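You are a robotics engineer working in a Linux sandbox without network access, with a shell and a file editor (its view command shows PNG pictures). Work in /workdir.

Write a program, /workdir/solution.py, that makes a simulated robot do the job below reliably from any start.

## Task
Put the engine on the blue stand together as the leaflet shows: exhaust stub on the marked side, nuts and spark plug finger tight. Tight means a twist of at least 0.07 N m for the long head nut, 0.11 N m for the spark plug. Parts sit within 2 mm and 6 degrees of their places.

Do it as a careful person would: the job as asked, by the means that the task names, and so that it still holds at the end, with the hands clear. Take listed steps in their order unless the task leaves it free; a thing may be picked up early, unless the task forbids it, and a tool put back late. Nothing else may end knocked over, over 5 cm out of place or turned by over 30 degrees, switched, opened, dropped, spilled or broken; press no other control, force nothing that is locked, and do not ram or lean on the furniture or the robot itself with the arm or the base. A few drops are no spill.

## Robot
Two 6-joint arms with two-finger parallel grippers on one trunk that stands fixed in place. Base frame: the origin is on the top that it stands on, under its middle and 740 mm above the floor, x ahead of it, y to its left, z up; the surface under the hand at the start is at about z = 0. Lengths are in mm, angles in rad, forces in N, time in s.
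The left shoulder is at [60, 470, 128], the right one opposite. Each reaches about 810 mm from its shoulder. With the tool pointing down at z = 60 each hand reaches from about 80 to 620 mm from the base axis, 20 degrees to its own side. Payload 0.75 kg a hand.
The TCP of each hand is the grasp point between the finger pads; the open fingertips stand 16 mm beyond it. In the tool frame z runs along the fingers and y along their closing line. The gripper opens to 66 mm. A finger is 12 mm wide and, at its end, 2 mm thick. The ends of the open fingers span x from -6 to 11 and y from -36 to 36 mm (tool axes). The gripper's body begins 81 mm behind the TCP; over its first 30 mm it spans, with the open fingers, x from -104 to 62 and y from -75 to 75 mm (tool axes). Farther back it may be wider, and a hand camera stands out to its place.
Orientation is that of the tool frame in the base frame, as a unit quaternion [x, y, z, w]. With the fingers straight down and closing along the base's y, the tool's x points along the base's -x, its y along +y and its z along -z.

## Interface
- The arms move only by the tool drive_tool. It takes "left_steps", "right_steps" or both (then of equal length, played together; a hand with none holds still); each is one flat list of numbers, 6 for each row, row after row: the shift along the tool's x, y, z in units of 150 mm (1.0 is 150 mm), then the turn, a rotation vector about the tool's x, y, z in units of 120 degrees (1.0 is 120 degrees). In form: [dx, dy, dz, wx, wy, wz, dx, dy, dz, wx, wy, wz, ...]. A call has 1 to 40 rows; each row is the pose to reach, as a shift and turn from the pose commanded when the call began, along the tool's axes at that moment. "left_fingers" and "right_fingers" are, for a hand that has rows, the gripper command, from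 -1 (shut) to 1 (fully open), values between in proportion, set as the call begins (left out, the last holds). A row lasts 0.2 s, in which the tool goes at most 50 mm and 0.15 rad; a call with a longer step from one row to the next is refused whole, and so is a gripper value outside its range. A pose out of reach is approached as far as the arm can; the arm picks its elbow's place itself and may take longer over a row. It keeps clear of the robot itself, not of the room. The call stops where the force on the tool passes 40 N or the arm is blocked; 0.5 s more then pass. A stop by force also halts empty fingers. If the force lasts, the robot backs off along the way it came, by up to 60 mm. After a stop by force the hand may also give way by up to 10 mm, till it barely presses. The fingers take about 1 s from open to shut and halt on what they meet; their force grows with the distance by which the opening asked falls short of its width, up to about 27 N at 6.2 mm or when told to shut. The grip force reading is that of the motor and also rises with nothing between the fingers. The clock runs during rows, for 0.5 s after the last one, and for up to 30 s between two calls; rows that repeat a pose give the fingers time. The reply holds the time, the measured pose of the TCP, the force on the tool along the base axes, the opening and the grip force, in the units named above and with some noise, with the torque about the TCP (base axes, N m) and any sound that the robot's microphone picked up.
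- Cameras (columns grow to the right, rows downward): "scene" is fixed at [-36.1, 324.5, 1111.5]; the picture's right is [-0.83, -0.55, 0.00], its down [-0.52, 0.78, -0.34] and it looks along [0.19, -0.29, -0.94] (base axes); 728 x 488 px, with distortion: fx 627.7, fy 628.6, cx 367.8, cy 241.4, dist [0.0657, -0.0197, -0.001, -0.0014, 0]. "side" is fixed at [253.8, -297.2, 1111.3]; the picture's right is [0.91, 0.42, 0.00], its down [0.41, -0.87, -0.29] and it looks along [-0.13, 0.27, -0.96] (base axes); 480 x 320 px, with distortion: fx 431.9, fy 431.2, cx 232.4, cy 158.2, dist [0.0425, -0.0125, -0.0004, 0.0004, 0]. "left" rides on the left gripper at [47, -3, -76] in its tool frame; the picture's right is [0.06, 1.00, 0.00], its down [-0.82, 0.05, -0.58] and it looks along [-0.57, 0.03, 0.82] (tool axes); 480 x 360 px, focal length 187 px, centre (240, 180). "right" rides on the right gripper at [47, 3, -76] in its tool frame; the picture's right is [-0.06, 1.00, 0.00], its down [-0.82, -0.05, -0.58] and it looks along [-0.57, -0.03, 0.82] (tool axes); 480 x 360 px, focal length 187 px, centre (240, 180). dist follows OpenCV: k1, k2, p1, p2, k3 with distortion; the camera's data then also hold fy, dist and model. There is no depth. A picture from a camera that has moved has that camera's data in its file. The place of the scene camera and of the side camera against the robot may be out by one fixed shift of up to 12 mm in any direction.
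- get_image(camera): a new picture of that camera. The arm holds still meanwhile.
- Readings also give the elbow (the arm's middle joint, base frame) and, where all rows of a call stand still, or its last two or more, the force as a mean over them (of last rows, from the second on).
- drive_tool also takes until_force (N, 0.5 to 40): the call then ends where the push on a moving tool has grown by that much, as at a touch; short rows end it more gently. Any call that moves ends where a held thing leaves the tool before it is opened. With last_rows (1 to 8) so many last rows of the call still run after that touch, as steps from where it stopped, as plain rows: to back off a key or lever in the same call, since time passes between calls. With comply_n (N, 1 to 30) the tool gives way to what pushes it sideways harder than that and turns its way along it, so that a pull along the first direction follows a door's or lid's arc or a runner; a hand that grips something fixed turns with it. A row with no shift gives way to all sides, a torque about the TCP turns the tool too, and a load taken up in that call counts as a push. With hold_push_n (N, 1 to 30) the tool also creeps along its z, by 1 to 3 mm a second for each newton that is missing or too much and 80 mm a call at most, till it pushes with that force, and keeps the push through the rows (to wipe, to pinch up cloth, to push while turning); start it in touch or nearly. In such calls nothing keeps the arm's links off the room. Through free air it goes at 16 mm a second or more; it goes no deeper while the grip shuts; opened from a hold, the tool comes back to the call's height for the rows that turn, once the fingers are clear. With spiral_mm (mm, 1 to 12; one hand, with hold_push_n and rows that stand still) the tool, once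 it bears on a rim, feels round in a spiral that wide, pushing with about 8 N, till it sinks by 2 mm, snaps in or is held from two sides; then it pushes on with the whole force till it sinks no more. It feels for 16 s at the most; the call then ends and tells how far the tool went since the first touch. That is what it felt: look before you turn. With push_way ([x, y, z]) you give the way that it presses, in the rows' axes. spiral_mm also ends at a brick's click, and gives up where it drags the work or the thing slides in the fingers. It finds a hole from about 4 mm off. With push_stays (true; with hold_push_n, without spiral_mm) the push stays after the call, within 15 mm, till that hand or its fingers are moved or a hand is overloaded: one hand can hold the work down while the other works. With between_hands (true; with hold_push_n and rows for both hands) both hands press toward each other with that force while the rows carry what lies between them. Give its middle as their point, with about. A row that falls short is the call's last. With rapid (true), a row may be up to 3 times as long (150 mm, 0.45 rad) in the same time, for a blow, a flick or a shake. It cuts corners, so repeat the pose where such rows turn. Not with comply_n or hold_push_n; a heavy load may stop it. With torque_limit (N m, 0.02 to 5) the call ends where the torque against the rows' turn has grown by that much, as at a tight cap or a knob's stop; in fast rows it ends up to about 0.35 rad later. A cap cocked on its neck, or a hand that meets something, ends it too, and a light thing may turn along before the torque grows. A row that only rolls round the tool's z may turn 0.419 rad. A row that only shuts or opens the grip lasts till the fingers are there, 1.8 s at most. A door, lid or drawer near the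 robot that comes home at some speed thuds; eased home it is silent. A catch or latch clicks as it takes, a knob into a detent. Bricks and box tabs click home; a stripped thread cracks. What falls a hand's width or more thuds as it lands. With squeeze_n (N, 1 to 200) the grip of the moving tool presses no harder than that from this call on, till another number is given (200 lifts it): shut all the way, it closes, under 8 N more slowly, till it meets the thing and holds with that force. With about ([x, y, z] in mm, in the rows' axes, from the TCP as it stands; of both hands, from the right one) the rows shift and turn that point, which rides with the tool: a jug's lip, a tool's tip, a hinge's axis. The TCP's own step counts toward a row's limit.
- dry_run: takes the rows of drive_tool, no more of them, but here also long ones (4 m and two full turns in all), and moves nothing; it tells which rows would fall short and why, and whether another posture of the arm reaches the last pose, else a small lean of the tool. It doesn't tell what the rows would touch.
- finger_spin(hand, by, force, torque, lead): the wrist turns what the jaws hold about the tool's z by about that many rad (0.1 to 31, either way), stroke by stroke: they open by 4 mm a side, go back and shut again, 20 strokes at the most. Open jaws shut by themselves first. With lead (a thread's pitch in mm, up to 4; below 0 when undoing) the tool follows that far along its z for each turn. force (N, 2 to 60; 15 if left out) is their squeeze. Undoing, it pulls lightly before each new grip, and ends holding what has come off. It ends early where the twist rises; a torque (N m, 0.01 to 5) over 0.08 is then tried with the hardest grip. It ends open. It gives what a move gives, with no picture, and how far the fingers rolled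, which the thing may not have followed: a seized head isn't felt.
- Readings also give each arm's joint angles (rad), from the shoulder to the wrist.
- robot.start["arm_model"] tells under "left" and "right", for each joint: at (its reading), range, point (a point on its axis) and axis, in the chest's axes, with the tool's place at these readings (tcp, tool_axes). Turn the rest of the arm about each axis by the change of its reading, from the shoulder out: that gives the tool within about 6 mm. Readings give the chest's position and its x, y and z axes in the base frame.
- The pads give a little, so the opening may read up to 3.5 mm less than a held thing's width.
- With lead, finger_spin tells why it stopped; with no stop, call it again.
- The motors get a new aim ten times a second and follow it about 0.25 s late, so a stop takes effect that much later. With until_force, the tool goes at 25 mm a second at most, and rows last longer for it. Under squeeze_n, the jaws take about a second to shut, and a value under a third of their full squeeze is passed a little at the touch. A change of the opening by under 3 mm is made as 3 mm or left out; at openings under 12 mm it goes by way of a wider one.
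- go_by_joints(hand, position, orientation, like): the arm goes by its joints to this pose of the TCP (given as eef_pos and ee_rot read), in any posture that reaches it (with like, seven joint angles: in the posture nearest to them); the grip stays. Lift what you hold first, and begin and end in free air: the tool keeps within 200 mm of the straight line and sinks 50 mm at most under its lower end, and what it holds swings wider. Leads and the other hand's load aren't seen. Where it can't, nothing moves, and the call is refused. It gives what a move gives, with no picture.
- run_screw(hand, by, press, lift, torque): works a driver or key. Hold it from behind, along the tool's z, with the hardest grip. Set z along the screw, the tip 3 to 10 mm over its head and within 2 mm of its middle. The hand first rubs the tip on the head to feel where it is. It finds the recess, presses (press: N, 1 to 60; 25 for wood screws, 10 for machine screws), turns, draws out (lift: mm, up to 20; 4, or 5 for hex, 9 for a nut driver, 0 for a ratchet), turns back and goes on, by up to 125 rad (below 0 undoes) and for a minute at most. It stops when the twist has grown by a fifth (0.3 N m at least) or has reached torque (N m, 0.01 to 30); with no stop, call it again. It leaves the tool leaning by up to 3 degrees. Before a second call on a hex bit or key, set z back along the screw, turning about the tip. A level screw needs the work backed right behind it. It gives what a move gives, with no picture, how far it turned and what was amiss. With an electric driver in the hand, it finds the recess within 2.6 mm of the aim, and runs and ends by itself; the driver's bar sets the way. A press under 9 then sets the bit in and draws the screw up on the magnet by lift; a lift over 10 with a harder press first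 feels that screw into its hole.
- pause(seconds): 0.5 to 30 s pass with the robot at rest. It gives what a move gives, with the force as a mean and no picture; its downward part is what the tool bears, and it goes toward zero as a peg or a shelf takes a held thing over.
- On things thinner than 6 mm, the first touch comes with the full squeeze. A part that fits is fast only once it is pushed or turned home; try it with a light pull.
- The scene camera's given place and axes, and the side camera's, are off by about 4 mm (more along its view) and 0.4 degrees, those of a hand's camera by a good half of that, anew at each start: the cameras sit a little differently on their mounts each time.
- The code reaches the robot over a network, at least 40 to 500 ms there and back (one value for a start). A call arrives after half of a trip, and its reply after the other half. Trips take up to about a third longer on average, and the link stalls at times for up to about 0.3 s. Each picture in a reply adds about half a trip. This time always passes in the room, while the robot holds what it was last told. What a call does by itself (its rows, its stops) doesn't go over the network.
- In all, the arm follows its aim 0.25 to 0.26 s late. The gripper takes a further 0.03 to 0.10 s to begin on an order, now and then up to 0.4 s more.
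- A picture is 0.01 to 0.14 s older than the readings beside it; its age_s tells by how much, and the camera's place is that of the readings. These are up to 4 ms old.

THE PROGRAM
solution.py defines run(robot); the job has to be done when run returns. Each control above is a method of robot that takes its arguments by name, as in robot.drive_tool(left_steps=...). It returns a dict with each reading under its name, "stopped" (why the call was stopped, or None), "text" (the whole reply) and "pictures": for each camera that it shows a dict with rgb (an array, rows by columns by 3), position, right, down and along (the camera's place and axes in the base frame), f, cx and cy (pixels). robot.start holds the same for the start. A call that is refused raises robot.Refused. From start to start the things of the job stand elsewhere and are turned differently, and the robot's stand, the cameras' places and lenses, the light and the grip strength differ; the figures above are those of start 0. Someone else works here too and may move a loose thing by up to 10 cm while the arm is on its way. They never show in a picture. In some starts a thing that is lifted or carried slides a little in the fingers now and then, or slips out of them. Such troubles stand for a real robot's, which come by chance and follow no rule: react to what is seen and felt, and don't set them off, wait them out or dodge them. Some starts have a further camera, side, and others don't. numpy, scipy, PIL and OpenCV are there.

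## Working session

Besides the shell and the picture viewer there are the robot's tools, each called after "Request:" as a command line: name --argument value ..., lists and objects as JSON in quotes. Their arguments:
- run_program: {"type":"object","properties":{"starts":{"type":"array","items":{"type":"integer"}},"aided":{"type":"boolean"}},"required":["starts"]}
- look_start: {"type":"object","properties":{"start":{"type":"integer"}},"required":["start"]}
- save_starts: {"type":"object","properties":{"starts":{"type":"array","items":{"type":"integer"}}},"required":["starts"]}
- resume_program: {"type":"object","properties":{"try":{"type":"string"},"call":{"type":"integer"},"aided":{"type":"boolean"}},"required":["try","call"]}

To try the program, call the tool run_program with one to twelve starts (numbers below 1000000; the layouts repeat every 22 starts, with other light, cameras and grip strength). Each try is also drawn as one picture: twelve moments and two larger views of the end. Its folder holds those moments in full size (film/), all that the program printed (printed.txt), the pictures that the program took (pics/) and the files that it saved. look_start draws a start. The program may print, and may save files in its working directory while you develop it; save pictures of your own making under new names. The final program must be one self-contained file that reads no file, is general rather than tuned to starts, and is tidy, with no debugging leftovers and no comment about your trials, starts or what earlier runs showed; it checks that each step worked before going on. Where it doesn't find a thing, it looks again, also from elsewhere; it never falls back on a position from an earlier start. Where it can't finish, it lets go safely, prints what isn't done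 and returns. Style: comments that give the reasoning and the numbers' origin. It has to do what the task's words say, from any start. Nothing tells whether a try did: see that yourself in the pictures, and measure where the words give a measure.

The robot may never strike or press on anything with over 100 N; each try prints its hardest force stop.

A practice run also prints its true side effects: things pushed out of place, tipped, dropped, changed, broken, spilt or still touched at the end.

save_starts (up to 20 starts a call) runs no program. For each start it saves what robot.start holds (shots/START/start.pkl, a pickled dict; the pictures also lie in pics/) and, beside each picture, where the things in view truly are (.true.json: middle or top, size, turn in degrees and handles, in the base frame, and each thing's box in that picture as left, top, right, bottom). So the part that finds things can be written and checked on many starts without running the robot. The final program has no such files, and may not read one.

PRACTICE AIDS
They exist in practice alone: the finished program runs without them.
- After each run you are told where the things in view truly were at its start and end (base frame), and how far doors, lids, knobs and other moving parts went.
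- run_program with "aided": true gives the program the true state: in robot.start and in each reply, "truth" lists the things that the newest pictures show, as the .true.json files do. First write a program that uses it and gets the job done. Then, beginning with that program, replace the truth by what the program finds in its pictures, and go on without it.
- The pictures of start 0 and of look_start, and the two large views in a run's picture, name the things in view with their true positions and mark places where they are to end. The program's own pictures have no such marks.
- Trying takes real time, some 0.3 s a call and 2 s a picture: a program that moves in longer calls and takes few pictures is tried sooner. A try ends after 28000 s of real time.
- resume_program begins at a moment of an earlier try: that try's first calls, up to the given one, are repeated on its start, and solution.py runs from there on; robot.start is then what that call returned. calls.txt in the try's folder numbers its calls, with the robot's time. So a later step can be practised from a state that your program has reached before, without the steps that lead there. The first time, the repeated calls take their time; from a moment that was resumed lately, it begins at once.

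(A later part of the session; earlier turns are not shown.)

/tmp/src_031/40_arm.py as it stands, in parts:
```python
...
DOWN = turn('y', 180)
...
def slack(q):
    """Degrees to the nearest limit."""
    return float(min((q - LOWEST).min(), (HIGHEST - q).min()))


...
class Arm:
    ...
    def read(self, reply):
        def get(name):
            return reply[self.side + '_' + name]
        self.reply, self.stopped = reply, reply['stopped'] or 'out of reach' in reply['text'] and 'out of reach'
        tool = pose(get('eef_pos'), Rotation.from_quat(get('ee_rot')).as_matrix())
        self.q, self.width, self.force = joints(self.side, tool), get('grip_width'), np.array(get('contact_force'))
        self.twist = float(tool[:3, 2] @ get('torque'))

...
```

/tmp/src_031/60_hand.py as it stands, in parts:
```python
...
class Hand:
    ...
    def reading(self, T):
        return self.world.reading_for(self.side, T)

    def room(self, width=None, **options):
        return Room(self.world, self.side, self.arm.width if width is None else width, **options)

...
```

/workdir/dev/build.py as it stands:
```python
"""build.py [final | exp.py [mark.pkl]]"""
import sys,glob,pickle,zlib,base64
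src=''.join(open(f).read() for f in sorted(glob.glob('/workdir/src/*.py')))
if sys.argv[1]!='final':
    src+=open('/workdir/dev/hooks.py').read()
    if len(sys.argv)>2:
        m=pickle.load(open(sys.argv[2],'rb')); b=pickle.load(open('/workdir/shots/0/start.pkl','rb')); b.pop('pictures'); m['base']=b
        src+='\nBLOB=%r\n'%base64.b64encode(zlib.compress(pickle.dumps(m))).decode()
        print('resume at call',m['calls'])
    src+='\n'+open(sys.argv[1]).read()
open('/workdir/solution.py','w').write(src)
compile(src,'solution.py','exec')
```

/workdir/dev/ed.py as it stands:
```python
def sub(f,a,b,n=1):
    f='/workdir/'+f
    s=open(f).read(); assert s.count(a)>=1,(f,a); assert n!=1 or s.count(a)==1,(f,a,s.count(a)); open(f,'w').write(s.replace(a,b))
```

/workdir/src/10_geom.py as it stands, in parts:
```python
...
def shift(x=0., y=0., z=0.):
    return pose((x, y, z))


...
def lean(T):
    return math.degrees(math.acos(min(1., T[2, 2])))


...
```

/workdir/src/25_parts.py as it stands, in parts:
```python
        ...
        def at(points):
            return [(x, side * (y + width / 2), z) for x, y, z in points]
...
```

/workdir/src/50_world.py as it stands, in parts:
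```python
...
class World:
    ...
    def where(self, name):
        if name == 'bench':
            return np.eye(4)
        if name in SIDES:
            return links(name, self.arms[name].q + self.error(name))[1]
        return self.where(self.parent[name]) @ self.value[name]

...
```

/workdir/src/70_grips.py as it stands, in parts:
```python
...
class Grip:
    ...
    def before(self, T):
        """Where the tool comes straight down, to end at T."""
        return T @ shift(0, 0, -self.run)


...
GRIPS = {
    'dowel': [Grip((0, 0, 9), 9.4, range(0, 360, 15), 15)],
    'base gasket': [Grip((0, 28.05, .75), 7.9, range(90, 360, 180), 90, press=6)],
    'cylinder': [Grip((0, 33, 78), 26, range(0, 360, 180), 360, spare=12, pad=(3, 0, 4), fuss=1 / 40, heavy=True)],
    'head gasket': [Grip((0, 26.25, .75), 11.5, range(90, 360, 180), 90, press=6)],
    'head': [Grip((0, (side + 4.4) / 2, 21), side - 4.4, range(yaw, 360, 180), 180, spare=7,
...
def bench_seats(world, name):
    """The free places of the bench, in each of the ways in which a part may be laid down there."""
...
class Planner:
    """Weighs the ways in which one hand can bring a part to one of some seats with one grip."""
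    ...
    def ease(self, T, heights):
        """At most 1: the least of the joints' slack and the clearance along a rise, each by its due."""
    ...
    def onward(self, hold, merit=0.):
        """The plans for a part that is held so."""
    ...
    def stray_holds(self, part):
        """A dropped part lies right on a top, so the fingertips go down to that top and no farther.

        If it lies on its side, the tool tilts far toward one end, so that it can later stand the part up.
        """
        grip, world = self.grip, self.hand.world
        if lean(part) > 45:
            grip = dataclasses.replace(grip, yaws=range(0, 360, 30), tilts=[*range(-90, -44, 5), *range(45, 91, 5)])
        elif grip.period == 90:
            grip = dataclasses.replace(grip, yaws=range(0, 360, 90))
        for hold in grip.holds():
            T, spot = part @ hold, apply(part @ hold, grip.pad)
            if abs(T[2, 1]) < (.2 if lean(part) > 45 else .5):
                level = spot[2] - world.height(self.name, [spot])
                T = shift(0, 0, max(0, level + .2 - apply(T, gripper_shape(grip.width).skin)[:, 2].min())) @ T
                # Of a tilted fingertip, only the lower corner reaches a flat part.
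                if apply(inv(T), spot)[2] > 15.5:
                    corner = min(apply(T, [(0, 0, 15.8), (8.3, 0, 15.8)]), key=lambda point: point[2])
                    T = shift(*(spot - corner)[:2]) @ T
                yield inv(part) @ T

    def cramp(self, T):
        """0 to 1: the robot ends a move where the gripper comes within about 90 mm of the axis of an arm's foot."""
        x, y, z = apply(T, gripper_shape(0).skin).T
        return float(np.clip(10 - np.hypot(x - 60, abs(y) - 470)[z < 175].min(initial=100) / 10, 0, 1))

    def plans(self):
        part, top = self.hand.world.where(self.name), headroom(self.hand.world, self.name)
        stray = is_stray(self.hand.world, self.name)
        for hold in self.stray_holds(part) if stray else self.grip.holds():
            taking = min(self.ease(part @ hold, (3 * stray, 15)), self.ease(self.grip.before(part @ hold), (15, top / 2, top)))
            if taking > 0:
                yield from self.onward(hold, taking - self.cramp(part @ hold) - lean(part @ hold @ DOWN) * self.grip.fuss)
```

```bash
cd /workdir; cat src/80_fit.py; cat dev/turns.py
```

```text
# ------------------------------------------------------------------ putting a part on

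class Fitting:
    """Brings one part from where it waits to its seat."""

    def __init__(self, plan):
        self.plan, self.name, self.grip, self.part = plan, plan.name, plan.grip, plan.seat.kind
        self.hand, self.arm, self.world = plan.hand, plan.hand.arm, plan.hand.world
        self.origin, self.stray = present_seat(self.world, self.name), is_stray(self.world, self.name)
        self.loose = self.origin.base if self.origin.base in ('board', 'rest') else self.name
        self.pinch, self.tumbled = self.grip.width, self.grip not in GRIPS[self.part]

    def grasp(self):
        return self.world.where(self.name) @ self.plan.hold

    def spy(self, mm):
        """Find the waiting part, and first what it lies on, which may have been nudged by mm."""
        world, hand, load = self.world, self.hand, self.world.carried_by(self.loose)
        world.loosen(self.loose, level_spread(world.where(self.loose), mm, mm))
        hand.snap()
        share = hand.see(self.loose, load, jump=level_spread(world.where(self.loose), 6, 5))
        # A small or tumbled part shows too few edges to be called missing here; the fingers will tell.
        if share < .4 and not self.stray and not self.tumbled:
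            raise Lost(self.loose)
        if self.name != self.loose:
            hand.see(self.name)

    def take(self):
        world, hand, grip = self.world, self.hand, self.grip
        self.arm.fingers(grip.width + grip.spare)
        hand.go(shift(0, 0, headroom(world, self.name)) @ grip.before(self.grasp()))
        self.spy(1.5)
        hand.slide(shift(0, 0, 15) @ grip.before(self.grasp()))
        self.spy(.3)
        for _ in range(5):
            # On the run along the fingers, all joints come to move the way that they end.
            goal = self.grasp()
            path = [shift(0, 0, h) @ grip.before(goal) for h in (8, 5, 2)]
            path += [goal @ shift(0, 0, -d) for d in (*np.arange(grip.run, 5, -4), 5, 3, 1.5, 0)]
            if self.stray or self.name == 'head':
                # Here the fingertips go down till they touch.
                hand.follow(path + [shift(0, 0, -4 * self.stray) @ goal], until_force=8, free=False)
            elif not hand.follow(path) and self.arm.stopped != 'out of reach':
                raise Trouble(f'the hand was stopped on its way to the {self.part}')
            self.spy(1.5)
            miss = apply(inv(self.grasp()) @ hand.tool(), grip.pad) - grip.pad
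            print('take miss', miss)
            if self.stray:
                # Having touched the top, the fingers are as low as they can get.
                down = hand.tool()[2, :3]
                miss = miss - down * np.clip(miss @ down, -4, 4)
            if (abs(miss) < (2.2, 2.5, 1.8)).all():
                break
            hand.slide(grip.before(hand.tool()), free=False)
            hand.lift(12)
            self.spy(1)
        else:
            raise Trouble(f'the fingers did not get round the {self.part}')
        self.arm.fingers(0)
        self.pinch = self.arm.width
        if not self.held():
            raise Lost(self.name)
        # The pads give, so the opening reads up to 3.5 mm less than the part's width; a tilted finger in a round hole makes it more.
        if not -3.5 < self.pinch - grip.width < (grip.spare / 2 if grip.heavy else 3):
            raise Trouble(f'the fingers shut to {self.pinch} mm, which is not the {self.part}')
        world.follow()
        # A hexagon that was taken by its corners rolls onto its flats.
        world.hand_over(self.name, hand.side, spread(1.2, (3, 3, 15) if self.stray else 2))
        hand.look(self.name, 'bench')

    def held(self):
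        return self.arm.width > self.grip.width / 3

    def offset(self):
        """How far the part is from its place, in the axes of the seat's base."""
        return (inv(self.world.where(self.plan.seat.base)) @ self.world.where(self.name))[:3, 3] - self.plan.place[:3, 3]

    def height(self):
        return self.offset()[2]

    def aside(self):
        return math.hypot(*self.offset()[:2])

    def goal(self, height=0.):
        """The tool's pose that holds the part so far over its seat."""
        return self.world.where(self.plan.seat.base) @ shift(0, 0, height) @ self.plan.place @ inv(self.world.value[self.name])

    def look(self, **options):
        return self.hand.look(self.name, self.plan.seat.base, **options)

    def watch(self, mm=.3, degrees=1.5):
        """Follow the held part, which may have moved so much in the fingers, or slid much farther."""
        if not self.held():
            raise Lost(self.name)
        # Between the pads it slides mostly along its own axis, and swings about the closing line (y).
        hold = inv(self.world.value[self.name])
        pinch = upright(*apply(hold, self.grip.pad), math.degrees(math.atan2(-hold[0, 1], hold[1, 1])))
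        self.world.loosen(self.name, scatter(spread((.6 * mm, .3 * mm, mm), (degrees / 2, degrees, degrees / 2)), pinch))
        self.look(jump=scatter(spread((1.2, .4, 3.5), (3, 7, 3)), pinch))

    def replan(self):
        """After a slide in the fingers, the planned pose of the tool may be out of reach or collide."""
        hold = inv(self.world.value[self.name])
        if max(np.divide(gap(hold @ shift(*self.grip.pad), self.plan.hold @ shift(*self.grip.pad)), (3.5, 6))) < 1:
            return False
        plans = Planner(self.hand, self.name, [self.plan.seat], self.grip).onward(hold)
        plan = max(plans, key=lambda plan: plan.merit, default=None)
        print('replan', untwist(inv(self.plan.hold) @ hold) / spread(1, 1), plan and plan.drop)
        if plan is None:
            raise Trouble(f'the {self.part} has slid too far in the fingers')
        self.plan = plan
        return True

    def rise(self):
        """Straight up, off the pin or the studs."""
        x, y, z = (inv(self.world.where('crankcase')) @ self.world.where(self.name))[:3, 3]
        if math.hypot(x, y) < 60 and z > -20:
            self.hand.lift(max(1, STUD_TOP + 18 - z), free=False)
        else:
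            self.hand.lift(40)

    def carry(self):
        self.rise()
        self.watch(.4, 2)
        if self.grip.heavy and not min(self.pinch, self.grip.width) - 1.5 < self.arm.width < self.pinch + 1.5:
            raise Trouble(f'the {self.part} is slipping')
        self.replan()
        for _ in range(3):
            self.hand.go(self.goal(self.plan.seat.hover))
            self.watch(1, 3)
            if not self.replan():
                break

    def press(self, poses):
        """Where the arm is stiff, a few millimetres past a touch would press hard."""
        self.hand.follow(poses, free=False, until_force=20)
        self.watch(.5, 3)

    def wiggle(self, height, radius):
        """Go round twice while pressing on, which frees the joints and lets the chamfers guide the part."""
        ring = [shift(radius * math.cos(a), radius * math.sin(a)) for a in np.arange(16) * math.pi / 4]
        self.press([way @ self.goal(height) for way in ring + [np.eye(4)]])
        print('wiggle', self.offset(), self.arm.force)

    def line_up(self):
        """Come to rest just over the entry; the joints are most exact after a short run in one way."""
        entry = self.plan.seat.entry
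        for allowed in (1.8, 2.2, 2.6, 3):
            self.hand.slide(self.goal(entry + 13), free=False)
            self.hand.sink(self.goal(entry), (10, 7, 4.5))
            self.watch()
            print('over', self.offset() - (0, 0, entry))
            if self.aside() < allowed:
                return
        raise Trouble(f'the {self.part} could not be lined up')

    def caught(self):
        """A light pull: a part that doesn't come up has caught on its stud or thread."""
        before = self.height()
        self.hand.lift(9, free=False)
        print('pull', before, self.height(), self.arm.force)
        return self.height() < before + 2.5

    def set_on(self):
        """Bring the part down through the seat's entry."""
        entry, press = self.plan.seat.entry, self.grip.press
        # The studs' chamfers are 2 mm long.
        inside = entry - np.clip(entry - self.plan.drop - 1.5, 2.3, 3.2)
        for _ in range(5):
            self.line_up()
            self.press([self.goal(entry + h) for h in (3.5, 2.5, 1.6, .9, .2, -.5, -1.2, -2, -3, -4.5, -6)])
            print('after', self.offset() - (0, 0, entry), self.arm.force)
            for depth, radius in ((3 + press / 2, 1.2), (press, 2.2)):
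                if self.height() > inside:
                    self.wiggle(entry - depth, radius)
            if self.height() <= inside and self.aside() < 2.5 or self.caught():
                return
        raise Trouble(f'the {self.part} did not go on')

    def lower(self):
        """Down the studs, 30 mm between looks; what sticks on the way is wiggled."""
        drop, stalls = self.plan.drop, 0
        while (height := self.height()) > drop + 1.5 and stalls < 3:
            aim = max(drop, height - 30)
            self.hand.sink(self.goal(), np.linspace(height, aim, 2 + int((height - aim) / 5))[1:], free=False, until_force=14)
            self.watch()
            print('lower', aim, self.offset(), self.arm.force)
            if self.height() > height - 1.5:
                # A light part that sits on its stud finds the rest of the way best by itself.
                if not self.grip.heavy or self.height() < drop + 3:
                    return
                stalls += 1
                self.wiggle(self.height() - self.grip.press, .8 * stalls)

    def let_go(self):
        """Open and rise clear; gives whether the part is sure to lie in its place."""
        world, hand, seat, height = self.world, self.hand, self.plan.seat, self.height()
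        clear = hand.tool()[2, 3] + seat.hover - height
        self.arm.fingers(self.grip.width + self.grip.spare, relax=True)
        world.put(self.name, seat.base, shift(0, 0, seat.loose) @ self.plan.place, spread((.5, .5, 1.5), (1, 1, 4 if seat.loose else 1)))
        share = self.look()
        hand.slide(hand.tool() @ shift(0, 0, -7), free=False)
        hand.lift(max(10, clear - hand.tool()[2, 3]))
        share = max(share, self.look())
        print('clear', self.offset(), share)
        # A light part that has gone well down its stud can't have left it, even if it is hidden now.
        return not self.grip.heavy and height < seat.entry - 15 or share >= enough(self.name) and seat.holds(world.value[self.name])

    def lay_down(self):
        """On the bench it goes by touch; where the part then lies is for the cameras to find."""
        hand = self.hand
        hand.go(self.goal(self.plan.seat.hover))
        hand.sink(self.goal(), [32, 24, *np.arange(16, -9 if self.grip.heavy else -3, -2)], free=False, until_force=8)
        self.arm.fingers(self.arm.width + self.grip.spare, relax=True)
        self.world.hand_over(self.name, 'bench', spread(3, 3))
        hand.slide(self.grip.before(hand.tool()), pace=4, free=False)
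        hand.lift(40, free=False)

    def put_back(self):
        """Set the part down where it was taken from."""
        if self.aside() < 10:
            self.rise()
        self.plan = dataclasses.replace(self.plan, seat=self.origin, place=self.origin.place, drop=0)
        if self.origin.base == 'bench':
            self.lay_down()
            raise Lost(self.name)
        self.hand.go(self.goal(self.origin.hover))
        with contextlib.suppress(Trouble):
            self.set_on()
        if not self.let_go():
            raise Lost(self.name)

    def run(self):
        """Gives whether the part is sure to lie in its place."""
        self.take()
        if self.plan.seat.base == 'bench':
            self.rise()
            self.lay_down()
            return False
        try:
            self.carry()
            self.set_on()
        except Trouble:
            if not self.held():
                raise Lost(self.name) from None
            self.put_back()
            raise
        # What leaves the fingers now slides down the stud by itself.
        with contextlib.suppress(Lost):
            self.lower()
        return self.let_go()
"""turns.py PART N [face] : offline chain of plans for a tumbled part"""
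from plans import *
part,n=sys.argv[1],int(sys.argv[2]); rng=np.random.default_rng(1); tot=collections.Counter()
for trial in range(n):
    i=int(rng.integers(22)); job=job_of(i); W=job.world; seat=None
    for step in STEPS:
        for s in step:
            waiting=[n for n in W.things() if kind(n)==s.kind and W.parent[n]!='crankcase']
            if s.kind==part: seat=s; break
            W.put(waiting[0],'crankcase',s.place,spread(1,1)); job.fitted[s]=waiting[0]
        if seat: break
    name=waiting[0]; job.homes[name]=present_seat(W,name)
    for o in waiting[1:]: W.forget(o)
    a,b=W.where(name)[:2,3],W.where('crankcase')[:2,3]; W.forget(name); solids=stacked(W.covers('bench',SIDES)); pts,mid,rad=body(part)
    faces=RESTING.get(part,[np.eye(4)]); k=int(sys.argv[3+trial%len(sys.argv[3:])]) if sys.argv[3:] else -1
    while True:
        p=a+(b-a)*rng.uniform(0,1)+rng.normal(0,50,2); yaw=rng.uniform(0,360); rest=faces[k]@shift(*-mid)
        Ts=[upright(*p,lv-apply(rest,pts)[:,2].min(),yaw)@rest for lv in (0,12)[:1+(rad<45)]]
        Ts=[T for T in Ts if distance(apply(shift(0,0,.7)@T,pts),solids)>0]
        if Ts and distance(np.array([[*p,z] for z in range(30,200,10)]),solids)>0: break
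    W.put(name,'bench',Ts[0],spread(1,1)); line='%d %s face %d yaw %.0f:'%(i,p.round(),k,yaw); ok=False
    for hop in range(5):
        t0=time.process_time(); P=job.plan(seat)
        if P is None: line+=' NONE %.0fs'%(time.process_time()-t0); break
        line+=' | g%d'%P.grip.width+' %s %s %s lean %.0f m %.1f sl %.0f>%.0f %.0fs'%(P.hand.side[0],P.seat.base[:5],P.place[:2,3].round(),lean(P.place),P.merit,lean(W.where(name)@P.hold@DOWN),lean(P.place@P.hold@DOWN),time.process_time()-t0)
        if P.seat is seat: ok=True; break
        T=P.place
        if 20<lean(T)<50: T=upright(*T[:2,3],0,heading(T))
        W.put(name,P.seat.base,T,spread(1,1))
    tot[k,ok]+=1; print(line,flush=True)
print(tot)
```

```bash
cd /workdir; cat src/60_hand.py; cat dev/full.py dev/chaos.py dev/chaos1.py dev/hooks.py
```

```text
# ------------------------------------------------------------------ a hand and its camera

class Trouble(Exception):
    """Something went wrong that a new attempt may mend."""


class Lost(Trouble):
    """A thing isn't where it was believed to be."""

    def __init__(self, name):
        super().__init__(f'the {kind(name)} is not where it was')
        self.name = name


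class Hand:
    """Moves one arm by true poses, as the world's filter knows them."""

    def __init__(self, world, side):
        self.world, self.side, self.arm = world, side, world.arms[side]
        self.camera, self.home = side + ' camera', self.arm.q
        self.view = View(self.arm.robot.start['pictures'][side])
        world.see(self.view, self.camera, side)

    def tool(self):
        return self.world.where(self.side)

    def reading(self, T):
        return self.world.reading_for(self.side, T)

    def room(self, width=None, **options):
        return Room(self.world, self.side, self.arm.width if width is None else width, **options)

    def snap(self):
        self.world.follow()
        self.view = View(self.arm.robot.get_image(camera=self.side)['pictures'][self.side])
        self.world.see(self.view, self.camera, self.side, least=.6)

    def see(self, name, others=(), **options):
        return self.world.see(self.view, self.camera, name, others, **options)

    def look(self, name, base='crankcase', **options):
        """Take a picture, find the hand's own place by the base in it, and then the thing; gives its share."""
        self.snap()
        if base not in ('crankcase', 'bench'):
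            self.see(base, [other for other in self.world.carried_by(base) if other != name])
        for landmark in self.world.landmarks() if base == 'crankcase' else ():
            if landmark != name:
                self.see(landmark)
        return self.see(name, **options)

    def travel(self, q, **options):
        rows = self.room(**options).route(self.arm.q, q)
        if rows is None:
            raise Trouble(f'no free way for the {self.side} arm')
        if not self.arm.drive(rows):
            raise Trouble(f'the {self.side} arm was stopped: {self.arm.stopped}')

    def go(self, T, **options):
        self.travel(self.reading(T), **options)

    def follow(self, poses, **options):
        rows = np.array([self.reading(T) for T in poses])
        return self.arm.drive(np.clip(rows, LOWEST - .5, HIGHEST + .5), **options)

    def slide(self, T, pace=10., **options):
        """Along a straight line, pace mm a row."""
        start = self.tool()
        step = untwist(inv(start) @ T)
        n = math.ceil(max(np.divide(gap(start, T), (pace, 4.))) + 1e-6)
        return self.follow([start @ twist(step * k / n) for k in range(1, n + 1)], **options)

    def sink(self, T, heights, **options):
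        """Straight down the line over T; the first row puts the tool on that line."""
        return self.follow([shift(0, 0, h) @ T for h in heights], **options)

    def lift(self, mm, **options):
        return self.slide(shift(0, 0, mm) @ self.tool(), **options)

    def back_off(self):
        """Rise until the hand is 25 mm clear of everything, or as far as the arm reaches."""
        room = self.room()
        for mm in range(0, 130, 10):
            q = self.reading(shift(0, 0, mm) @ self.tool())
            if room.at(q) > 25 or slack(self.reading(shift(0, 0, mm + 10) @ self.tool())) < 0:
                break
        if mm:
            self.lift(mm, free=False)

    def away(self):
        return abs(self.arm.q - self.home).max() > 5

    def go_home(self):
        if self.away():
            self.travel(self.home)

    def shows(self, T, name, place, covers):
        """How much of a thing at place the camera would see from the tool pose T (0 to 1)."""
        seen = inv(T @ self.world.value[self.camera]) @ place
        shape = SHAPES[kind(name)]
        return self.view.sight(shape, seen, covers)[4].sum() / shape.edges[:, 8].sum()

    def viewpoints(self, point, far, margin, tilts=(-45, -30, -15, 0, 15)):
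        """Joint readings, nearest first, that put a point into the picture's free upper half, far mm off."""
        room, found = self.room(), []
        ahead = apply(self.world.value[self.camera], np.array([0, -.45, .89]) * far)
        for yaw, tilt in itertools.product(range(0, 360, 20), tilts):
            q = self.reading(upright(*point, yaw) @ turn('y', tilt) @ DOWN @ shift(*-ahead))
            if slack(q) > 2 and room.at(q) > margin:
                found.append(q)
        return sorted(found, key=lambda q: abs(q - self.arm.q).max())

    def views_of(self, name, distances):
        """Merits and joint readings of the views of a thing: the larger and the less hidden, the better."""
        world, place = self.world, self.world.where(name)
        mount, solids = world.value[self.camera], world.covers('bench', [name, *SIDES])
        fingers = gripper_shape(self.arm.width).placed(inv(mount))
        for far in distances:
            for q in self.viewpoints(apply(place, SHAPES[kind(name)].edges[:, :3].mean(0)), far, 20):
                T = links(self.side, q + world.error(self.side))[1]
                shown = self.shows(T, name, place, fingers + [planes @ T @ mount for planes in solids])
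                yield shown * 150 / far - abs(q - self.arm.q).max() / 2000 + .05 * self.away(), q
_run = run
_stock = Job.take_stock
def take_stock(self, trouble):
    print('== trouble', repr(trouble), 'call', TAP[0].calls, ''.join(traceback.format_tb(trouble.__traceback__)[-3:]))
    for c in ['scene'] + [s for s, h in self.hands.items() if h.away()]:
        TAP[0].get_image(camera=c)
    return _stock(self, trouble)
Job.take_stock = take_stock
if 'BLOB' in globals():
    _Job = Job
    def main(robot):
        global Job
        job = resumed(robot, BLOB)
        job.scout.survey = lambda: None
        Job = lambda robot: job
        _run(robot)
    run = wrapped(main)
else:
    run = wrapped(_run)
# ---- self-made drops, to practise the recovery
import re
START = int(re.search(r'start(\d+)', os.getcwd()).group(1))
CAP = 6000
DROPS = list(PLAN.get(START, []))
SKIP = START in PLAN

def truth_of(name, tag):
    for c in ('scene', 'side'):
        if c in TAP[0].start['pictures']:
            r = TAP[0].get_image(camera=c)
            try:
                things = r.get('truth') or []
                things = things['things'] if isinstance(things, dict) else things
                print('== truth', tag, c, [(t['name'], t.get('centre'), t.get('tilt')) for t in things if kind(name).split()[-1] in t['name']])
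            except Exception:
                print('== truth?', str(r.get('truth'))[:600])
            break

_carry = Fitting.carry
def carry(self):
    todo = next((d for d in DROPS if d[0] == self.part), None)
    if todo and not self.stray:
        DROPS.remove(todo)
        self.rise(); self.watch(.4, 2)
        rows = self.hand.room().route(self.arm.q, self.hand.reading(self.goal(self.plan.seat.hover)))
        k = max(1, int(round(todo[1] * len(rows))))
        self.arm.drive(rows[:k])
        if len(todo) > 2:
            self.hand.slide(shift(*todo[2]) @ self.hand.tool())
        print('== chaos drop', self.name, todo, self.world.where(self.name)[:3, 3])
        self.arm.fingers(self.arm.width + 9); self.arm.fingers(0)
        JOB[0].failures[self.name] = 2
        DROPPED.append(self.name)
        raise Trouble('chaos')
    return _carry(self)
Fitting.carry = carry
DROPPED, JOB = [], [None]

_find = Job.find
def find(self, name):
    try:
        _find(self, name)
        print('== found', name, self.world.parent[name], self.world.where(name)[:3, 3], 'lean %.0f' % lean(self.world.where(name)), 'call', TAP[0].calls)
    finally:
        if name in DROPPED:
            DROPPED.remove(name)
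            for h in self.hands.values():
                h.go_home()
            truth_of(name, name)
Job.find = find

if SKIP:
    def screw(self, seat):
        self.tight.add(seat)
    Job.screw = screw

_work = Job.work
def work(self):
    JOB[0] = self
    for _ in range(6):
        _work(self)
        task = next(self.tasks(), None)
        if task is None:
            return
        what = task[2]
        part = what.kind if isinstance(what, Seat) else kind(what) if isinstance(what, str) else None
        if part not in GRIPS or part in STANDING:
            return
        seat = next(s for s in SEATS if s.kind == part and s not in self.fitted)
        name = what if isinstance(what, str) else next((n for n in self.world.things() if kind(n) == part and is_stray(self.world, n)), None)
        print('== chaos gives up', name, 'call', TAP[0].calls)
        if name is None:
            return
        self.lost.pop(name, None); self.world.forget(name); self.fitted[seat] = name
        self.failures.clear()
Job.work = work
PLAN = {
 200: [('dowel', .3), ('cylinder', .3), ('washer', .5), ('plug', .3)],
 201: [('base gasket', .4), ('head', .3), ('washer', .2), ('nut', .6)],
 202: [('dowel', .6), ('cylinder', .6), ('washer', .7), ('plug', .6)],
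 203: [('head gasket', 1, (3, -6, 0)), ('head', .6), ('washer', .35), ('nut', .3)],
 205: [('dowel', .8), ('cylinder', .8), ('washer', .85), ('plug', .8)],
 207: [('base gasket', .2), ('head', .8), ('washer', .6), ('nut', .85)],
 209: [('dowel', .15), ('cylinder', 1, (5, 3, 0)), ('washer', .1), ('plug', .15)],
 212: [('head gasket', .5), ('head', 1, (-3, -6, 0)), ('washer', 1, (8, 5, 0)), ('nut', 1, (7, 7, 0))],
 214: [('dowel', .45), ('cylinder', .45), ('washer', .4), ('plug', .45)],
 216: [('base gasket', .7), ('head', .45), ('washer', .3), ('nut', .45)],
 218: [('dowel', 1, (8, 0, 0)), ('cylinder', .7), ('head', .7), ('plug', 1, (10, 0, 0))],
}


# ---- development hooks
import pickle, resource, os, time, traceback, zlib
np.set_printoptions(suppress=True, linewidth=220, precision=2)
T0 = time.time()
CAP = 5400
_print = print
LOG = []
def print(*a, **k):
    if not LOG:
        LOG.append(open('log.txt', 'a'))
    _print(*a, file=LOG[0], flush=True)
    if a and str(a[0]).startswith(('Could', 'Not done', 'The engine', 'Traceback', 'calls')):
        _print('#%d' % TAP[0].calls, *a)


class Tap:
    def __init__(s, robot, calls=0):
        s._r, s.start, s.Refused, s.calls, s.t, s.log = robot, robot.start, robot.Refused, calls, 0, []

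    def __getattr__(s, name):
        f = getattr(s._r, name)
        def g(**kw):
            if time.time() - T0 > CAP:
                raise KeyboardInterrupt
            r = f(**kw)
            s.calls += 1
            s.t = r.get('time_s', s.t)
            s.log.append((s.calls, name, kw, {k: v for k, v in r.items() if k != 'pictures'}))
            if r.get('stopped') or any(w in r['text'] for w in ('sound', 'reach', 'hear', 'thud', 'click', 'crack')):
                print('   #%d %s:' % (s.calls, name), {k: v for k, v in kw.items() if 'steps' not in k}, r.get('stopped'), '|', ' '.join(l for l in r['text'].split('\n') if not l.startswith(('left_', 'right_', 'chest', 'stopped', 'time_s')) and 'joints allow' not in l)[:400])
            return r
        return g


def state(job_or_world):
    w = getattr(job_or_world, 'world', job_or_world)
    return dict(parent=dict(w.parent), value={k: v.copy() for k, v in w.value.items()}, slot=dict(w.slot), cov=w.cov.copy(), last_q=dict(w.last_q),
                arms={s: {k: (v.copy() if hasattr(v, 'copy') else v) for k, v in vars(a).items() if k not in ('robot', 'reply')} for s, a in w.arms.items()})


def restore(w, st):
    for k in ('parent', 'value', 'slot', 'cov', 'last_q'):
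        setattr(w, k, st[k])
    for s, a in w.arms.items():
        old = dict(st['arms'][s])
        if old['doubt'].shape != (18, 18):
            old = {k: old[k] for k in ('q', 'aim', 'way', 'width', 'sag', 'friction')}
        vars(a).update(old)


TAP = [None]
LOOKS = []
def flush_looks():
    with open('looks.pkl', 'ab') as f:
        while LOOKS:
            f.write(pickle.dumps(LOOKS.pop(0)))

_see = World.see
def see(self, view, camera, name, others=(), **kw):
    before = inv(self.where(camera)) @ self.where(name)
    if not LOOKS or getattr(view, 'rec', None) is not LOOKS[-1]:
        flush_looks()
        st = state(self); st['cov'] = st['cov'].astype(np.float32)
        view.call = getattr(view, 'call', TAP[0].calls)
        view.rec = dict(call=view.call, sum=int(view.rgb.sum()), camera=camera, before=st, focal=view.focal, centre=view.centre, dist=view.dist, seen=[])
        LOOKS.append(view.rec)
    share = _see(self, view, camera, name, others, **kw)
    after = inv(self.where(camera)) @ self.where(name)
    view.rec['seen'].append((name, list(others), share))
    view.rec['after'] = {k: v.copy() for k, v in self.value.items()}, dict(self.parent)
    if name not in SIDES or share < .6:
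        d = untwist(inv(before) @ after) / spread(1, 1)
        print('   #%d see %s %s%s %.2f moved %s' % (TAP[0].calls, camera[0], name, '+' * bool(others), share, d))
    return share
World.see = see

_drive = Arm.drive
def drive(self, rows, *a, **kw):
    q0 = self.q
    r = _drive(self, rows, *a, **kw)
    A, B, C = (links(self.side, q)[1] for q in (q0, rows[-1], self.q))
    print('   #%d t%.0f %s n%d by %s miss %s dq %s F %s' % (TAP[0].calls, TAP[0].t, self.side[0], len(rows), B[:3, 3] - A[:3, 3], C[:3, 3] - B[:3, 3], self.q - rows[-1], self.force))
    return r
Arm.drive = drive

_fingers = Arm.fingers
def fingers(self, width, *a, **kw):
    A = links(self.side, self.q)[1]
    r = _fingers(self, width, *a, **kw)
    print('   #%d t%.0f %s fingers %.1f -> %.1f force %.1f moved %s' % (TAP[0].calls, TAP[0].t, self.side[0], width, self.width, self.reply[self.side + '_grasp_force'], links(self.side, self.q)[1][:3, 3] - A[:3, 3]))
    return r
Arm.fingers = fingers


SEATS = [seat for step in STEPS for seat in step]


def mark(job, label):
    print('== mark', label, 'call', TAP[0].calls, 't', TAP[0].t, 'real %.0f cpu %.0f' % (time.time() - T0, time.process_time()), time.strftime('%H:%M:%S'), flush=True)
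    own = dict(calibrated=job.calibrated, fitted={SEATS.index(s): n for s, n in job.fitted.items()}, tight=[SEATS.index(s) for s in job.tight], shares=job.scout.shares, fixed=job.scout.fixed,
               lost=job.lost, old={n: dataclasses.astuple(h) for n, h in job.homes.items()})
    st = state(job); st['cov'] = st['cov'].astype(np.float64)
    pickle.dump(dict(state=st, calls=TAP[0].calls, own=own, homes={s: h.home for s, h in job.hands.items()},
                     pictures={s: TAP[0].start['pictures'][s] for s in SIDES}), open('mark_%04d.pkl' % TAP[0].calls, 'wb'))
    pickle.dump(TAP[0].log, open('calls.pkl', 'wb'))


def resumed(robot, blob):
    import base64
    m = pickle.loads(zlib.decompress(base64.b64decode(blob)))
    TAP[0].calls = m['calls']
    robot.start = dict(m['base'], pictures=m['pictures'])
    job = Job(robot)
    restore(job.world, m['state'])
    own = m['own']
    job.calibrated, job.fitted, job.tight = own['calibrated'], {SEATS[k]: n for k, n in own['fitted'].items()}, {SEATS[k] for k in own['tight']}
    job.scout.shares, job.scout.fixed = own['shares'], own['fixed']
    w = job.world
    job.lost = own.get('lost') or {n: w.where('crankcase')[:2, 3] + 1 for n, p in w.parent.items() if p is None and kind(n) in GRIPS}
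    job.homes = {n: Seat(*h) for n, h in own.get('old', {}).items()}
    for k, (part, T) in enumerate(ON_BOARD):
        job.homes.setdefault(f'{part} {k}', Seat(part, 'board', T, 30 + 7.5 * (part == 'plug'), 5 + 7.5 * (part == 'plug'), 0))
    for s, h in job.hands.items():
        h.home = m['homes'][s]
    return job


def marked(name):
    f = getattr(Job, name)
    def g(self, what):
        mark(self, '%s %s' % (name, '%s %d' % (what.kind, SEATS.index(what)) if isinstance(what, Seat) else getattr(what, 'side', what)))
        return f(self, what)
    setattr(Job, name, g)
for _name in ('fit', 'screw', 'calibrate', 'find'):
    marked(_name)


def wrapped(main):
    def run(robot):
        TAP[0] = Tap(robot)
        try:
            main(TAP[0])
        except BaseException:
            print(traceback.format_exc())
        print('calls', TAP[0].calls, 'robot s', TAP[0].t, 'real s %.0f' % (time.time() - T0), 'cpu %.0f' % time.process_time(), 'rss', resource.getrusage(0).ru_maxrss // 1024)
        flush_looks()
        pickle.dump(TAP[0].log, open('calls.pkl', 'wb'))
    return run
```

```bash
cd /workdir; cat dev/plans.py; grep -n "def body" -A22 src/25_parts.py; grep -n "RESTING\|LYING\|FLIPPED" src/25_parts.py; grep -n "def gripper_shape" -A30 src/25_parts.py; grep -n "class Room" -A110 src/50_world.py
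```

```text
from dbg import *
import time,io,contextlib
globals().update(load())
SUR=pickle.load(open('/workdir/dev/surveys.pkl','rb'))
def job_of(i):
    class R: start=pickle.load(open(f'/workdir/shots/{i}/start.pkl','rb'))
    job=Job(R); S=SUR[i%22]
    for k in('parent','value','slot','cov'): setattr(job.world,k,S[k].copy())
    return job
if __name__=='__main__':
  for i in map(int,sys.argv[1:]):
    t0=time.process_time(); job=job_of(i)
    W=job.world; line='%2d '%i+' '.join('MISSING '+n for n in STANDING if not W.known(n))
    for step in STEPS:
        for seat in step:
            waiting=[n for n in W.things() if kind(n)==seat.kind and W.parent[n]!='crankcase']
            P=max((p for h in job.hands.values() for n in waiting for g in GRIPS[seat.kind] for p in Planner(h,n,seat,g).plans()),key=lambda p:p.merit,default=None)
            if P is None: line+=' |%s NONE'%seat.kind[:6]; n=waiting[0]; W.put(n,'crankcase',seat.place,spread(1,1)); job.fitted[seat]=n; continue
            line+=' |%s %s %.1f t%.0f d%.0f'%(seat.kind[:1],P.hand.side[0],P.merit,math.degrees(math.asin(P.hold[2,0])),P.drop)
            W.put(P.name,'crankcase',shift(0,0,seat.loose)@P.place,spread(1,1)); job.fitted[seat]=P.name
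            if seat.kind=='dowel':
                bv=P.hand.best_views(P.name); line+=' v%d'%len(bv)
        for seat in step:
            if seat.kind in THREADS:
                try:
                    s=Screwing(W,job.hands.values(),job.fitted[seat],seat); line+=' |S %s %.0f %d'%(s.hand.side[0],lean(s.slant),s.last-s.first)
                except Trouble: line+=' |S NONE'
                W.put(job.fitted[seat],'crankcase',seat.place,spread(1,1))
    print(line,'%.0fs'%(time.process_time()-t0),flush=True)
258:def body(part):
259-    """Points all through a part, their middle, and the part's radius."""
260-    shape = SHAPES[part]
261-    points, low, high = shape.skin, shape.skin.min(0), shape.skin.max(0)
262-    if shape.solids:
263-        grid = np.array(list(itertools.product(*np.linspace(low, high, 10).T)))
264-        points = np.array([point for point in grid if distance([point], stacked(shape.solids)) < .4])
265-    return points, (low + high) / 2, float(np.linalg.norm(high - low) / 2)
251:LYING, FLIPPED = turn('y', 90), turn('y', 180)
252:RESTING = {'dowel': [np.eye(4), LYING], 'nut': [np.eye(4), LYING], 'plug': [LYING @ turn('z', 30)],
253:           'cylinder': [np.eye(4), LYING, turn('y', -90), turn('x', -90), turn('x', 90), FLIPPED],
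254:           'head': [np.eye(4), LYING, turn('x', 90), FLIPPED]}
199:def gripper_shape(width):
200-    """In the tool frame. The fingers' edges were fitted to the hand cameras' pictures at many widths."""
201-    s = Shape(2.5)
202-    for side in (1, -1):
203-        def at(points):
204-            return [(x, side * (y + width / 2), z) for x, y, z in points]
205-        s.line(*at([(8.9, -.1, 16.1), (.3, -.1, 16)]), sign=-side)
206-        s.line(*at([(-1.5, 0, 14.4), (-22.6, 5.9, -43.6)]), sign=-side)
207-        s.line(*at([(8.7, 2.3, 16), (16.2, 18.2, -21)]), sign=side)
208-        waist = [(-14.4, 3.7, -21), (15.5, 3.7, -21), (16, 17.8, -21), (-14.4, 17.8, -21)]
209-        s.hull(at([(9.2, 0, 15.8), (-.9, 0, 15.8), (8.4, 1.9, 15.8), (-.9, 1.9, 15.8)] + waist))
210-        s.hull(at(waist + [(x, y, z) for x, z in ((27, -45), (-24, -50), (22, -81), (-22, -81)) for y in (6.5, 24)]))
211-    s.block(24, 75, 0, -112, -81)                     # rail
212-    s.block(32, 32, 0, -230, -112)                    # motor and wrist
213-    s.hull([(x, y, z) for x, z in ((-24, -115), (-24, -150), (-105, -100), (-105, -125), (-75, -150)) for y in (-23, 23)])  # bracket
214-    return s
215-
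216-
217-def camera_shape():
218-    """The hand camera's housing; apart from the gripper, since it mustn't hide its own view."""
219-    s = Shape()
220-    s.hull([(x, y, z) for x, z in ((40, -76), (62, -72), (62, -105), (24, -105), (24, -90)) for y in (-14, 14)])
221-    return s
222-
223-
224-@functools.lru_cache(maxsize=None)
225-def robot_shape():
226-    """The mast and the arms' feet, in the base frame."""
227-    s = Shape()
228-    s.block(48, 48, 48, 0, 60)
229-    s.block(24, 24, 24, 60, 560)
175:class Room:
176-    """The room for one arm to move in, as the world is believed to be now."""
177-
178-    def __init__(self, world, side, width, skip=(), laden=True):
179-        self.world, self.side = world, side
180-        self.hand = camera_shape().join(gripper_shape(width))
181-        held = world.carried_by(side)
182-        self.laden = laden and bool(held)
183-        for name in held if laden else ():
184-            self.hand.join(SHAPES[kind(name)], world.value[name])
185-        self.hand_solids = stacked(self.hand.solids)
186-        scene = Shape().join(robot_shape())
187-        for name in set(world.things() + list(SIDES)) - {side, *held, *skip}:
188-            scene.join(world.shape(name), world.where(name))
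189-        self.solids, self.skin = stacked(scene.solids), scene.skin
190-
191-    def around(self, T):
192-        """Clearance of the gripper, and what it holds, at the true tool pose T."""
193-        middle = apply(T, (0, 0, -80))
194-        solids = self.solids[(self.solids @ np.r_[middle, 1]).max(1) < 200]
195-        near = self.skin[np.linalg.norm(self.skin - middle, axis=1) < 200]
196-        own = apply(T, self.hand.skin)
197-        walls = min(own[:, 2].min(), own[:, 1].min() - RIGHT_WALL, BACK_WALL - own[:, 0].max())
198-        return min(walls, distance(own, solids), distance(apply(inv(T), near), self.hand_solids))
199-
200-    def at(self, q):
201-        """Clearance of the hand, the forearm (30 mm from its axis) and the upper arm's knee at joint readings q."""
202-        q = q + self.world.error(self.side)
203-        elbow, tool = links(self.side, q)
204-        forearm = apply(elbow, np.linspace((0, 0, 0), (FOREARM, 0, 0), 10))
205-        knee = apply(elbow @ turn('y', 90 - q[2]), (-60, 0, 0))
206-        # The knee is 70 mm wide and stands out by 15 mm. A third of the usual margins will do for it.
207-        corner = knee[1] - 35 * abs(math.cos(math.radians(q[0]))) - 15 * abs(math.sin(math.radians(q[0])))
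208-        return min(self.around(tool), distance(forearm, self.solids) - 30, 3 * (corner - RIGHT_WALL))
209-
210-    def route(self, a, b, margin=22.):
211-        """Rows from a to b that keep the margin (near the ends, what can be had there), or None.
212-
213-        Straight lines in joint angles never pass a limit. Detours lift the arm at shoulder or elbow.
214-        """
215-        ends = [(links(self.side, q)[1], self.at(q)) for q in (a, b)]
216-
217-        def clear(path):
218-            for q in paced(self.side, path, 14, 5):
219-                T = links(self.side, q)[1]
220-                if self.at(q) < min([margin] + [.6 * room - .5 + .1 * gap(T, end)[0] for end, room in ends]):
221-                    return False
222-            return True
223-
224-        def lifted(q, mm):
225-            up = joints(self.side, shift(0, 0, mm) @ links(self.side, q)[1])
226-            return np.clip(up if slack(up) > 0 else q - np.array([0, mm / 8, 0, 0, 0, 0]), LOWEST, HIGHEST)
227-
228-        def cost(path):
229-            """The joints' travel and, since a load may slip, the height that it would fall from."""
230-            travel = np.abs(np.diff(path, axis=0) * (2, 2, 2, 1, 1, 1)).max(1).sum()
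231-            return travel + (np.mean([links(self.side, q)[1][2, 3] for q in paced(self.side, path)]) if self.laden else 0)
232-
233-        chance = np.random.default_rng(0)
234-        lifts = (0, 20, 45, 75, 110, 150, 200, 280)
235-        paths = [[a, b]] + [[a, lifted(a, i), lifted(b, j), b] for i in lifts for j in lifts]
236-        for _ in range(150):
237-            up, down = lifted(a, chance.uniform(0, 150)), lifted(b, chance.uniform(0, 150))
238-            between = (up + down) / 2 + chance.normal((-10, -10, -10, 0, 0, 0), (15, 15, 15, 15, 15, 40))
239-            paths.append([a, up, np.clip(between, LOWEST, HIGHEST), down, b])
240-        paths.sort(key=cost)
241-        return next((paced(self.side, path) for path in paths if clear(path)), None)
```

```bash
cd /workdir; python3 dev/build.py dev/full.py; cd dev; cat > /tmp/dbg1.py <<'E'
import sys; sys.path.insert(0,'/workdir/dev')
src=open('/workdir/dev/turns.py').read()
src=src.replace("if P is None: line+=' NONE %.0fs'%(time.process_time()-t0); break","""if P is None:
            line+=' NONE %.0fs'%(time.process_time()-t0)
            for h in job.hands.values():
                pl=Planner(h,name,[seat],GRIPS[part][0]); T=W.where(name); hs=list(pl.stray_holds(T))
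                ok1=[hh for hh in hs if pl.ease(T@hh,(3,15))>0]; ok2=[hh for hh in ok1 if pl.ease(pl.grip.before(T@hh),(15,40,80))>0]
                sl=[hh for hh in hs if slack(h.reading(T@hh))>0]
                line+=' [%s holds %d reach %d ease %d %d clr %s]'%(h.side,len(hs),len(sl),len(ok1),len(ok2),np.round(sorted(pl.room.at(h.reading(shift(0,0,3)@T@hh)) for hh in sl)[-3:],1))
            line+=' seats %d z %.1f'%(len(bench_seats(W,name)),W.where(name)[2,3])
            break""")
exec(src)
E
python3 /tmp/dbg1.py plug 14
```

```text
10 [157. -98.] face -1 yaw 198: | g20 r crank [0. 0.] lean 0 m 2.9 sl 0>90 0s
11 [ 106. -196.] face -1 yaw 119: NONE 1s [left holds 40 reach 0 ease 0 0 clr []] [right holds 40 reach 0 ease 0 0 clr []] seats 444 z 22.9
9 [ 117. -188.] face -1 yaw 145: NONE 1s [left holds 40 reach 0 ease 0 0 clr []] [right holds 40 reach 0 ease 0 0 clr []] seats 492 z 22.9
17 [  57. -211.] face -1 yaw 101: NONE 1s [left holds 40 reach 0 ease 0 0 clr []] [right holds 40 reach 0 ease 0 0 clr []] seats 432 z 22.9
10 [ 58. -71.] face -1 yaw 195: NONE 1s [left holds 40 reach 0 ease 0 0 clr []] [right holds 40 reach 0 ease 0 0 clr []] seats 456 z 10.9
10 [ 192. -156.] face -1 yaw 42: | g20 r crank [0. 0.] lean 0 m 2.7 sl 5>85 1s
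9 [  38. -115.] face -1 yaw 231: NONE 1s [left holds 40 reach 0 ease 0 0 clr []] [right holds 40 reach 0 ease 0 0 clr []] seats 492 z 10.9
13 [ 153. -110.] face -1 yaw 53: NONE 1s [left holds 40 reach 20 ease 0 0 clr [-22.2 -17.3 -13.9]] [right holds 40 reach 18 ease 0 0 clr [0.1 0.4 0.8]] seats 444 z 22.9
11 [130. -26.] face -1 yaw 3: NONE 1s [left holds 40 reach 12 ease 0 0 clr [-25.1 -24.9 -23.5]] [right holds 40 reach 13 ease 0 0 clr [-22.2 -22.1 -22.1]] seats 444 z 10.9
18 [ 165. -266.] face -1 yaw 101: | g20 r crank [0. 0.] lean 0 m 3.5 sl 10>80 0s
10 [ 226. -151.] face -1 yaw 54: | g20 r crank [0. 0.] lean 0 m 3.6 sl 0>90 0s
4 [ 102. -183.] face -1 yaw 212: NONE 1s [left holds 40 reach 0 ease 0 0 clr []] [right holds 40 reach 0 ease 0 0 clr []] seats 540 z 22.9
19 [  62. -170.] face -1 yaw 319: NONE 1s [left holds 40 reach 0 ease 0 0 clr []] [right holds 40 reach 9 ease 0 0 clr [-1.  -0.9 -0.8]] seats 576 z 22.9
0 [195. -83.] face -1 yaw 76: NONE 1s [left holds 40 reach 28 ease 0 0 clr [-20.  -19.6 -18. ]] [right holds 40 reach 10 ease 0 0 clr [-19.6 -18.6 -18. ]] seats 480 z 10.9
Counter({(-1, False): 10, (-1, True): 4})
```

```bash
cd /workdir; PYTHONPATH=dev python3 - <<'E'
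from ed import sub
sub('src/70_grips.py', "yaws=range(0, 360, 30), tilts=[*range(-90, -44, 5), *range(45, 91, 5)])", "yaws=range(0, 360, 10), tilts=[*range(-90, -44, 5), *range(45, 91, 5)])")
sub('src/70_grips.py', "if abs(T[2, 1]) < (.2 if lean(part) > 45 else .5):", "if abs(T[2, 1]) < .52:")
sub('src/70_grips.py', """            if taking > 0:
                yield from self.onward(hold, taking - self.cramp(part @ hold) - lean(part @ hold @ DOWN) * self.grip.fuss)""",
"""            if taking > 0:
                # With a sloping closing line, the upper fingertip gets less far round a dropped part.
                taking -= self.cramp(part @ hold) + lean(part @ hold @ DOWN) * self.grip.fuss + 4 * stray * abs((part @ hold)[2, 1])
                yield from self.onward(hold, taking)""")
E
python3 dev/build.py dev/full.py; cd dev; python3 /tmp/dbg1.py plug 14;  python3 /tmp/dbg1.py dowel 20
```

```text
10 [157. -98.] face -1 yaw 198: | g20 r crank [0. 0.] lean 0 m 2.9 sl 0>90 2s
11 [ 106. -196.] face -1 yaw 119: | g20 r crank [0. 0.] lean 0 m 0.5 sl 30>85 2s
9 [ 117. -188.] face -1 yaw 145: | g20 r crank [0. 0.] lean 0 m 2.0 sl 10>90 1s
17 [  57. -211.] face -1 yaw 101: | g20 r crank [0. 0.] lean 0 m 1.0 sl 20>90 1s
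10 [ 58. -71.] face -1 yaw 195: NONE 4s [left holds 280 reach 0 ease 0 0 clr []] [right holds 280 reach 0 ease 0 0 clr []] seats 456 z 10.9
10 [ 192. -156.] face -1 yaw 42: | g20 r crank [0. 0.] lean 0 m 2.7 sl 5>85 2s
9 [  38. -115.] face -1 yaw 231: NONE 4s [left holds 280 reach 0 ease 0 0 clr []] [right holds 280 reach 0 ease 0 0 clr []] seats 492 z 10.9
13 [ 153. -110.] face -1 yaw 53: | g20 r crank [0. 0.] lean 0 m 2.7 sl 10>90 2s
11 [130. -26.] face -1 yaw 3: | g20 r crank [0. 0.] lean 0 m 0.4 sl 31>80 2s
18 [ 165. -266.] face -1 yaw 101: | g20 r crank [0. 0.] lean 0 m 3.5 sl 10>80 2s
10 [ 226. -151.] face -1 yaw 54: | g20 r crank [0. 0.] lean 0 m 3.6 sl 0>90 3s
4 [ 102. -183.] face -1 yaw 212: | g20 r crank [0. 0.] lean 0 m 1.8 sl 10>90 1s
19 [  62. -170.] face -1 yaw 319: NONE 4s [left holds 280 reach 0 ease 0 0 clr []] [right holds 280 reach 63 ease 12 0 clr [2.2 2.6 2.6]] seats 576 z 22.9
0 [195. -83.] face -1 yaw 76: | g20 r crank [0. 0.] lean 0 m 1.0 sl 20>90 2s
Counter({(-1, True): 11, (-1, False): 3})
10 [214. -44.] face -1 yaw 112: | g9 r crank [-24.  24.] lean 0 m 2.2 sl 15>75 5s
11 [142. -21.] face -1 yaw 198: NONE 7s [left holds 280 reach 0 ease 0 0 clr []] [right holds 280 reach 6 ease 0 0 clr [-5.  -4.3 -0.8]] seats 1152 z 16.7
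1 [180. -52.] face -1 yaw 284: | g9 r crank [-24.  24.] lean 0 m 2.3 sl 10>80 3s
0 [ 115. -115.] face -1 yaw 145: | g9 r crank [-24.  24.] lean 0 m 1.9 sl 15>75 4s
19 [  56. -112.] face -1 yaw 175: NONE 7s [left holds 280 reach 0 ease 0 0 clr []] [right holds 280 reach 0 ease 0 0 clr []] seats 1296 z 16.7
4 [ 57. -71.] face -1 yaw 195: | g9 r crank [-24.  24.] lean 0 m 1.0 sl 35>55 3s
20 [139. -45.] face -1 yaw 224: | g9 r crank [-24.  24.] lean 0 m 0.3 sl 22>80 1s
6 [118. -32.] face -1 yaw 231: NONE 7s [left holds 280 reach 0 ease 0 0 clr []] [right holds 280 reach 13 ease 0 0 clr [0.7 0.7 0.7]] seats 1032 z 4.7
16 [ 192. -178.] face -1 yaw 183: | g9 r crank [-24.  24.] lean 0 m 0.8 sl 10>90 1s
18 [ 209. -221.] face -1 yaw 295: | g9 r crank [-24.  24.] lean 0 m 2.2 sl 0>90 4s
1 [119.  28.] face -1 yaw 69: NONE 7s [left holds 280 reach 85 ease 0 0 clr [-13.8 -13.1 -11.4]] [right holds 280 reach 16 ease 0 0 clr [-27.1 -26.3 -26. ]] seats 1248 z 4.7
15 [ 101. -101.] face -1 yaw 316: | g9 r crank [-24.  24.] lean 0 m 2.0 sl 20>70 3s
6 [209. -63.] face -1 yaw 259: | g9 r crank [-24.  24.] lean 0 m 1.9 sl 20>70 3s
10 [125.   9.] face -1 yaw 174: NONE 7s [left holds 280 reach 0 ease 0 0 clr []] [right holds 280 reach 0 ease 0 0 clr []] seats 1224 z 4.7
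7 [161. -83.] face -1 yaw 242: | g9 r crank [-24.  24.] lean 0 m 0.9 sl 18>75 2s
19 [ 58. -40.] face -1 yaw 238: NONE 7s [left holds 280 reach 0 ease 0 0 clr []] [right holds 280 reach 0 ease 0 0 clr []] seats 1296 z 4.7
5 [ 97. -61.] face -1 yaw 23: NONE 7s [left holds 280 reach 96 ease 0 0 clr [-18.6 -17.1 -15.5]] [right holds 280 reach 68 ease 0 0 clr [-0.9 -0.8 -0.5]] seats 1152 z 16.7
5 [ 195. -174.] face -1 yaw 228: | g9 r crank [-24.  24.] lean 0 m 2.1 sl 0>90 2s
16 [ 217. -146.] face -1 yaw 312: | g9 r crank [-24.  24.] lean 0 m 2.1 sl 35>55 4s
8 [160. -87.] face -1 yaw 92: | g9 r crank [-24.  24.] lean 0 m 2.0 sl 10>80 5s
Counter({(-1, True): 13, (-1, False): 7})
```

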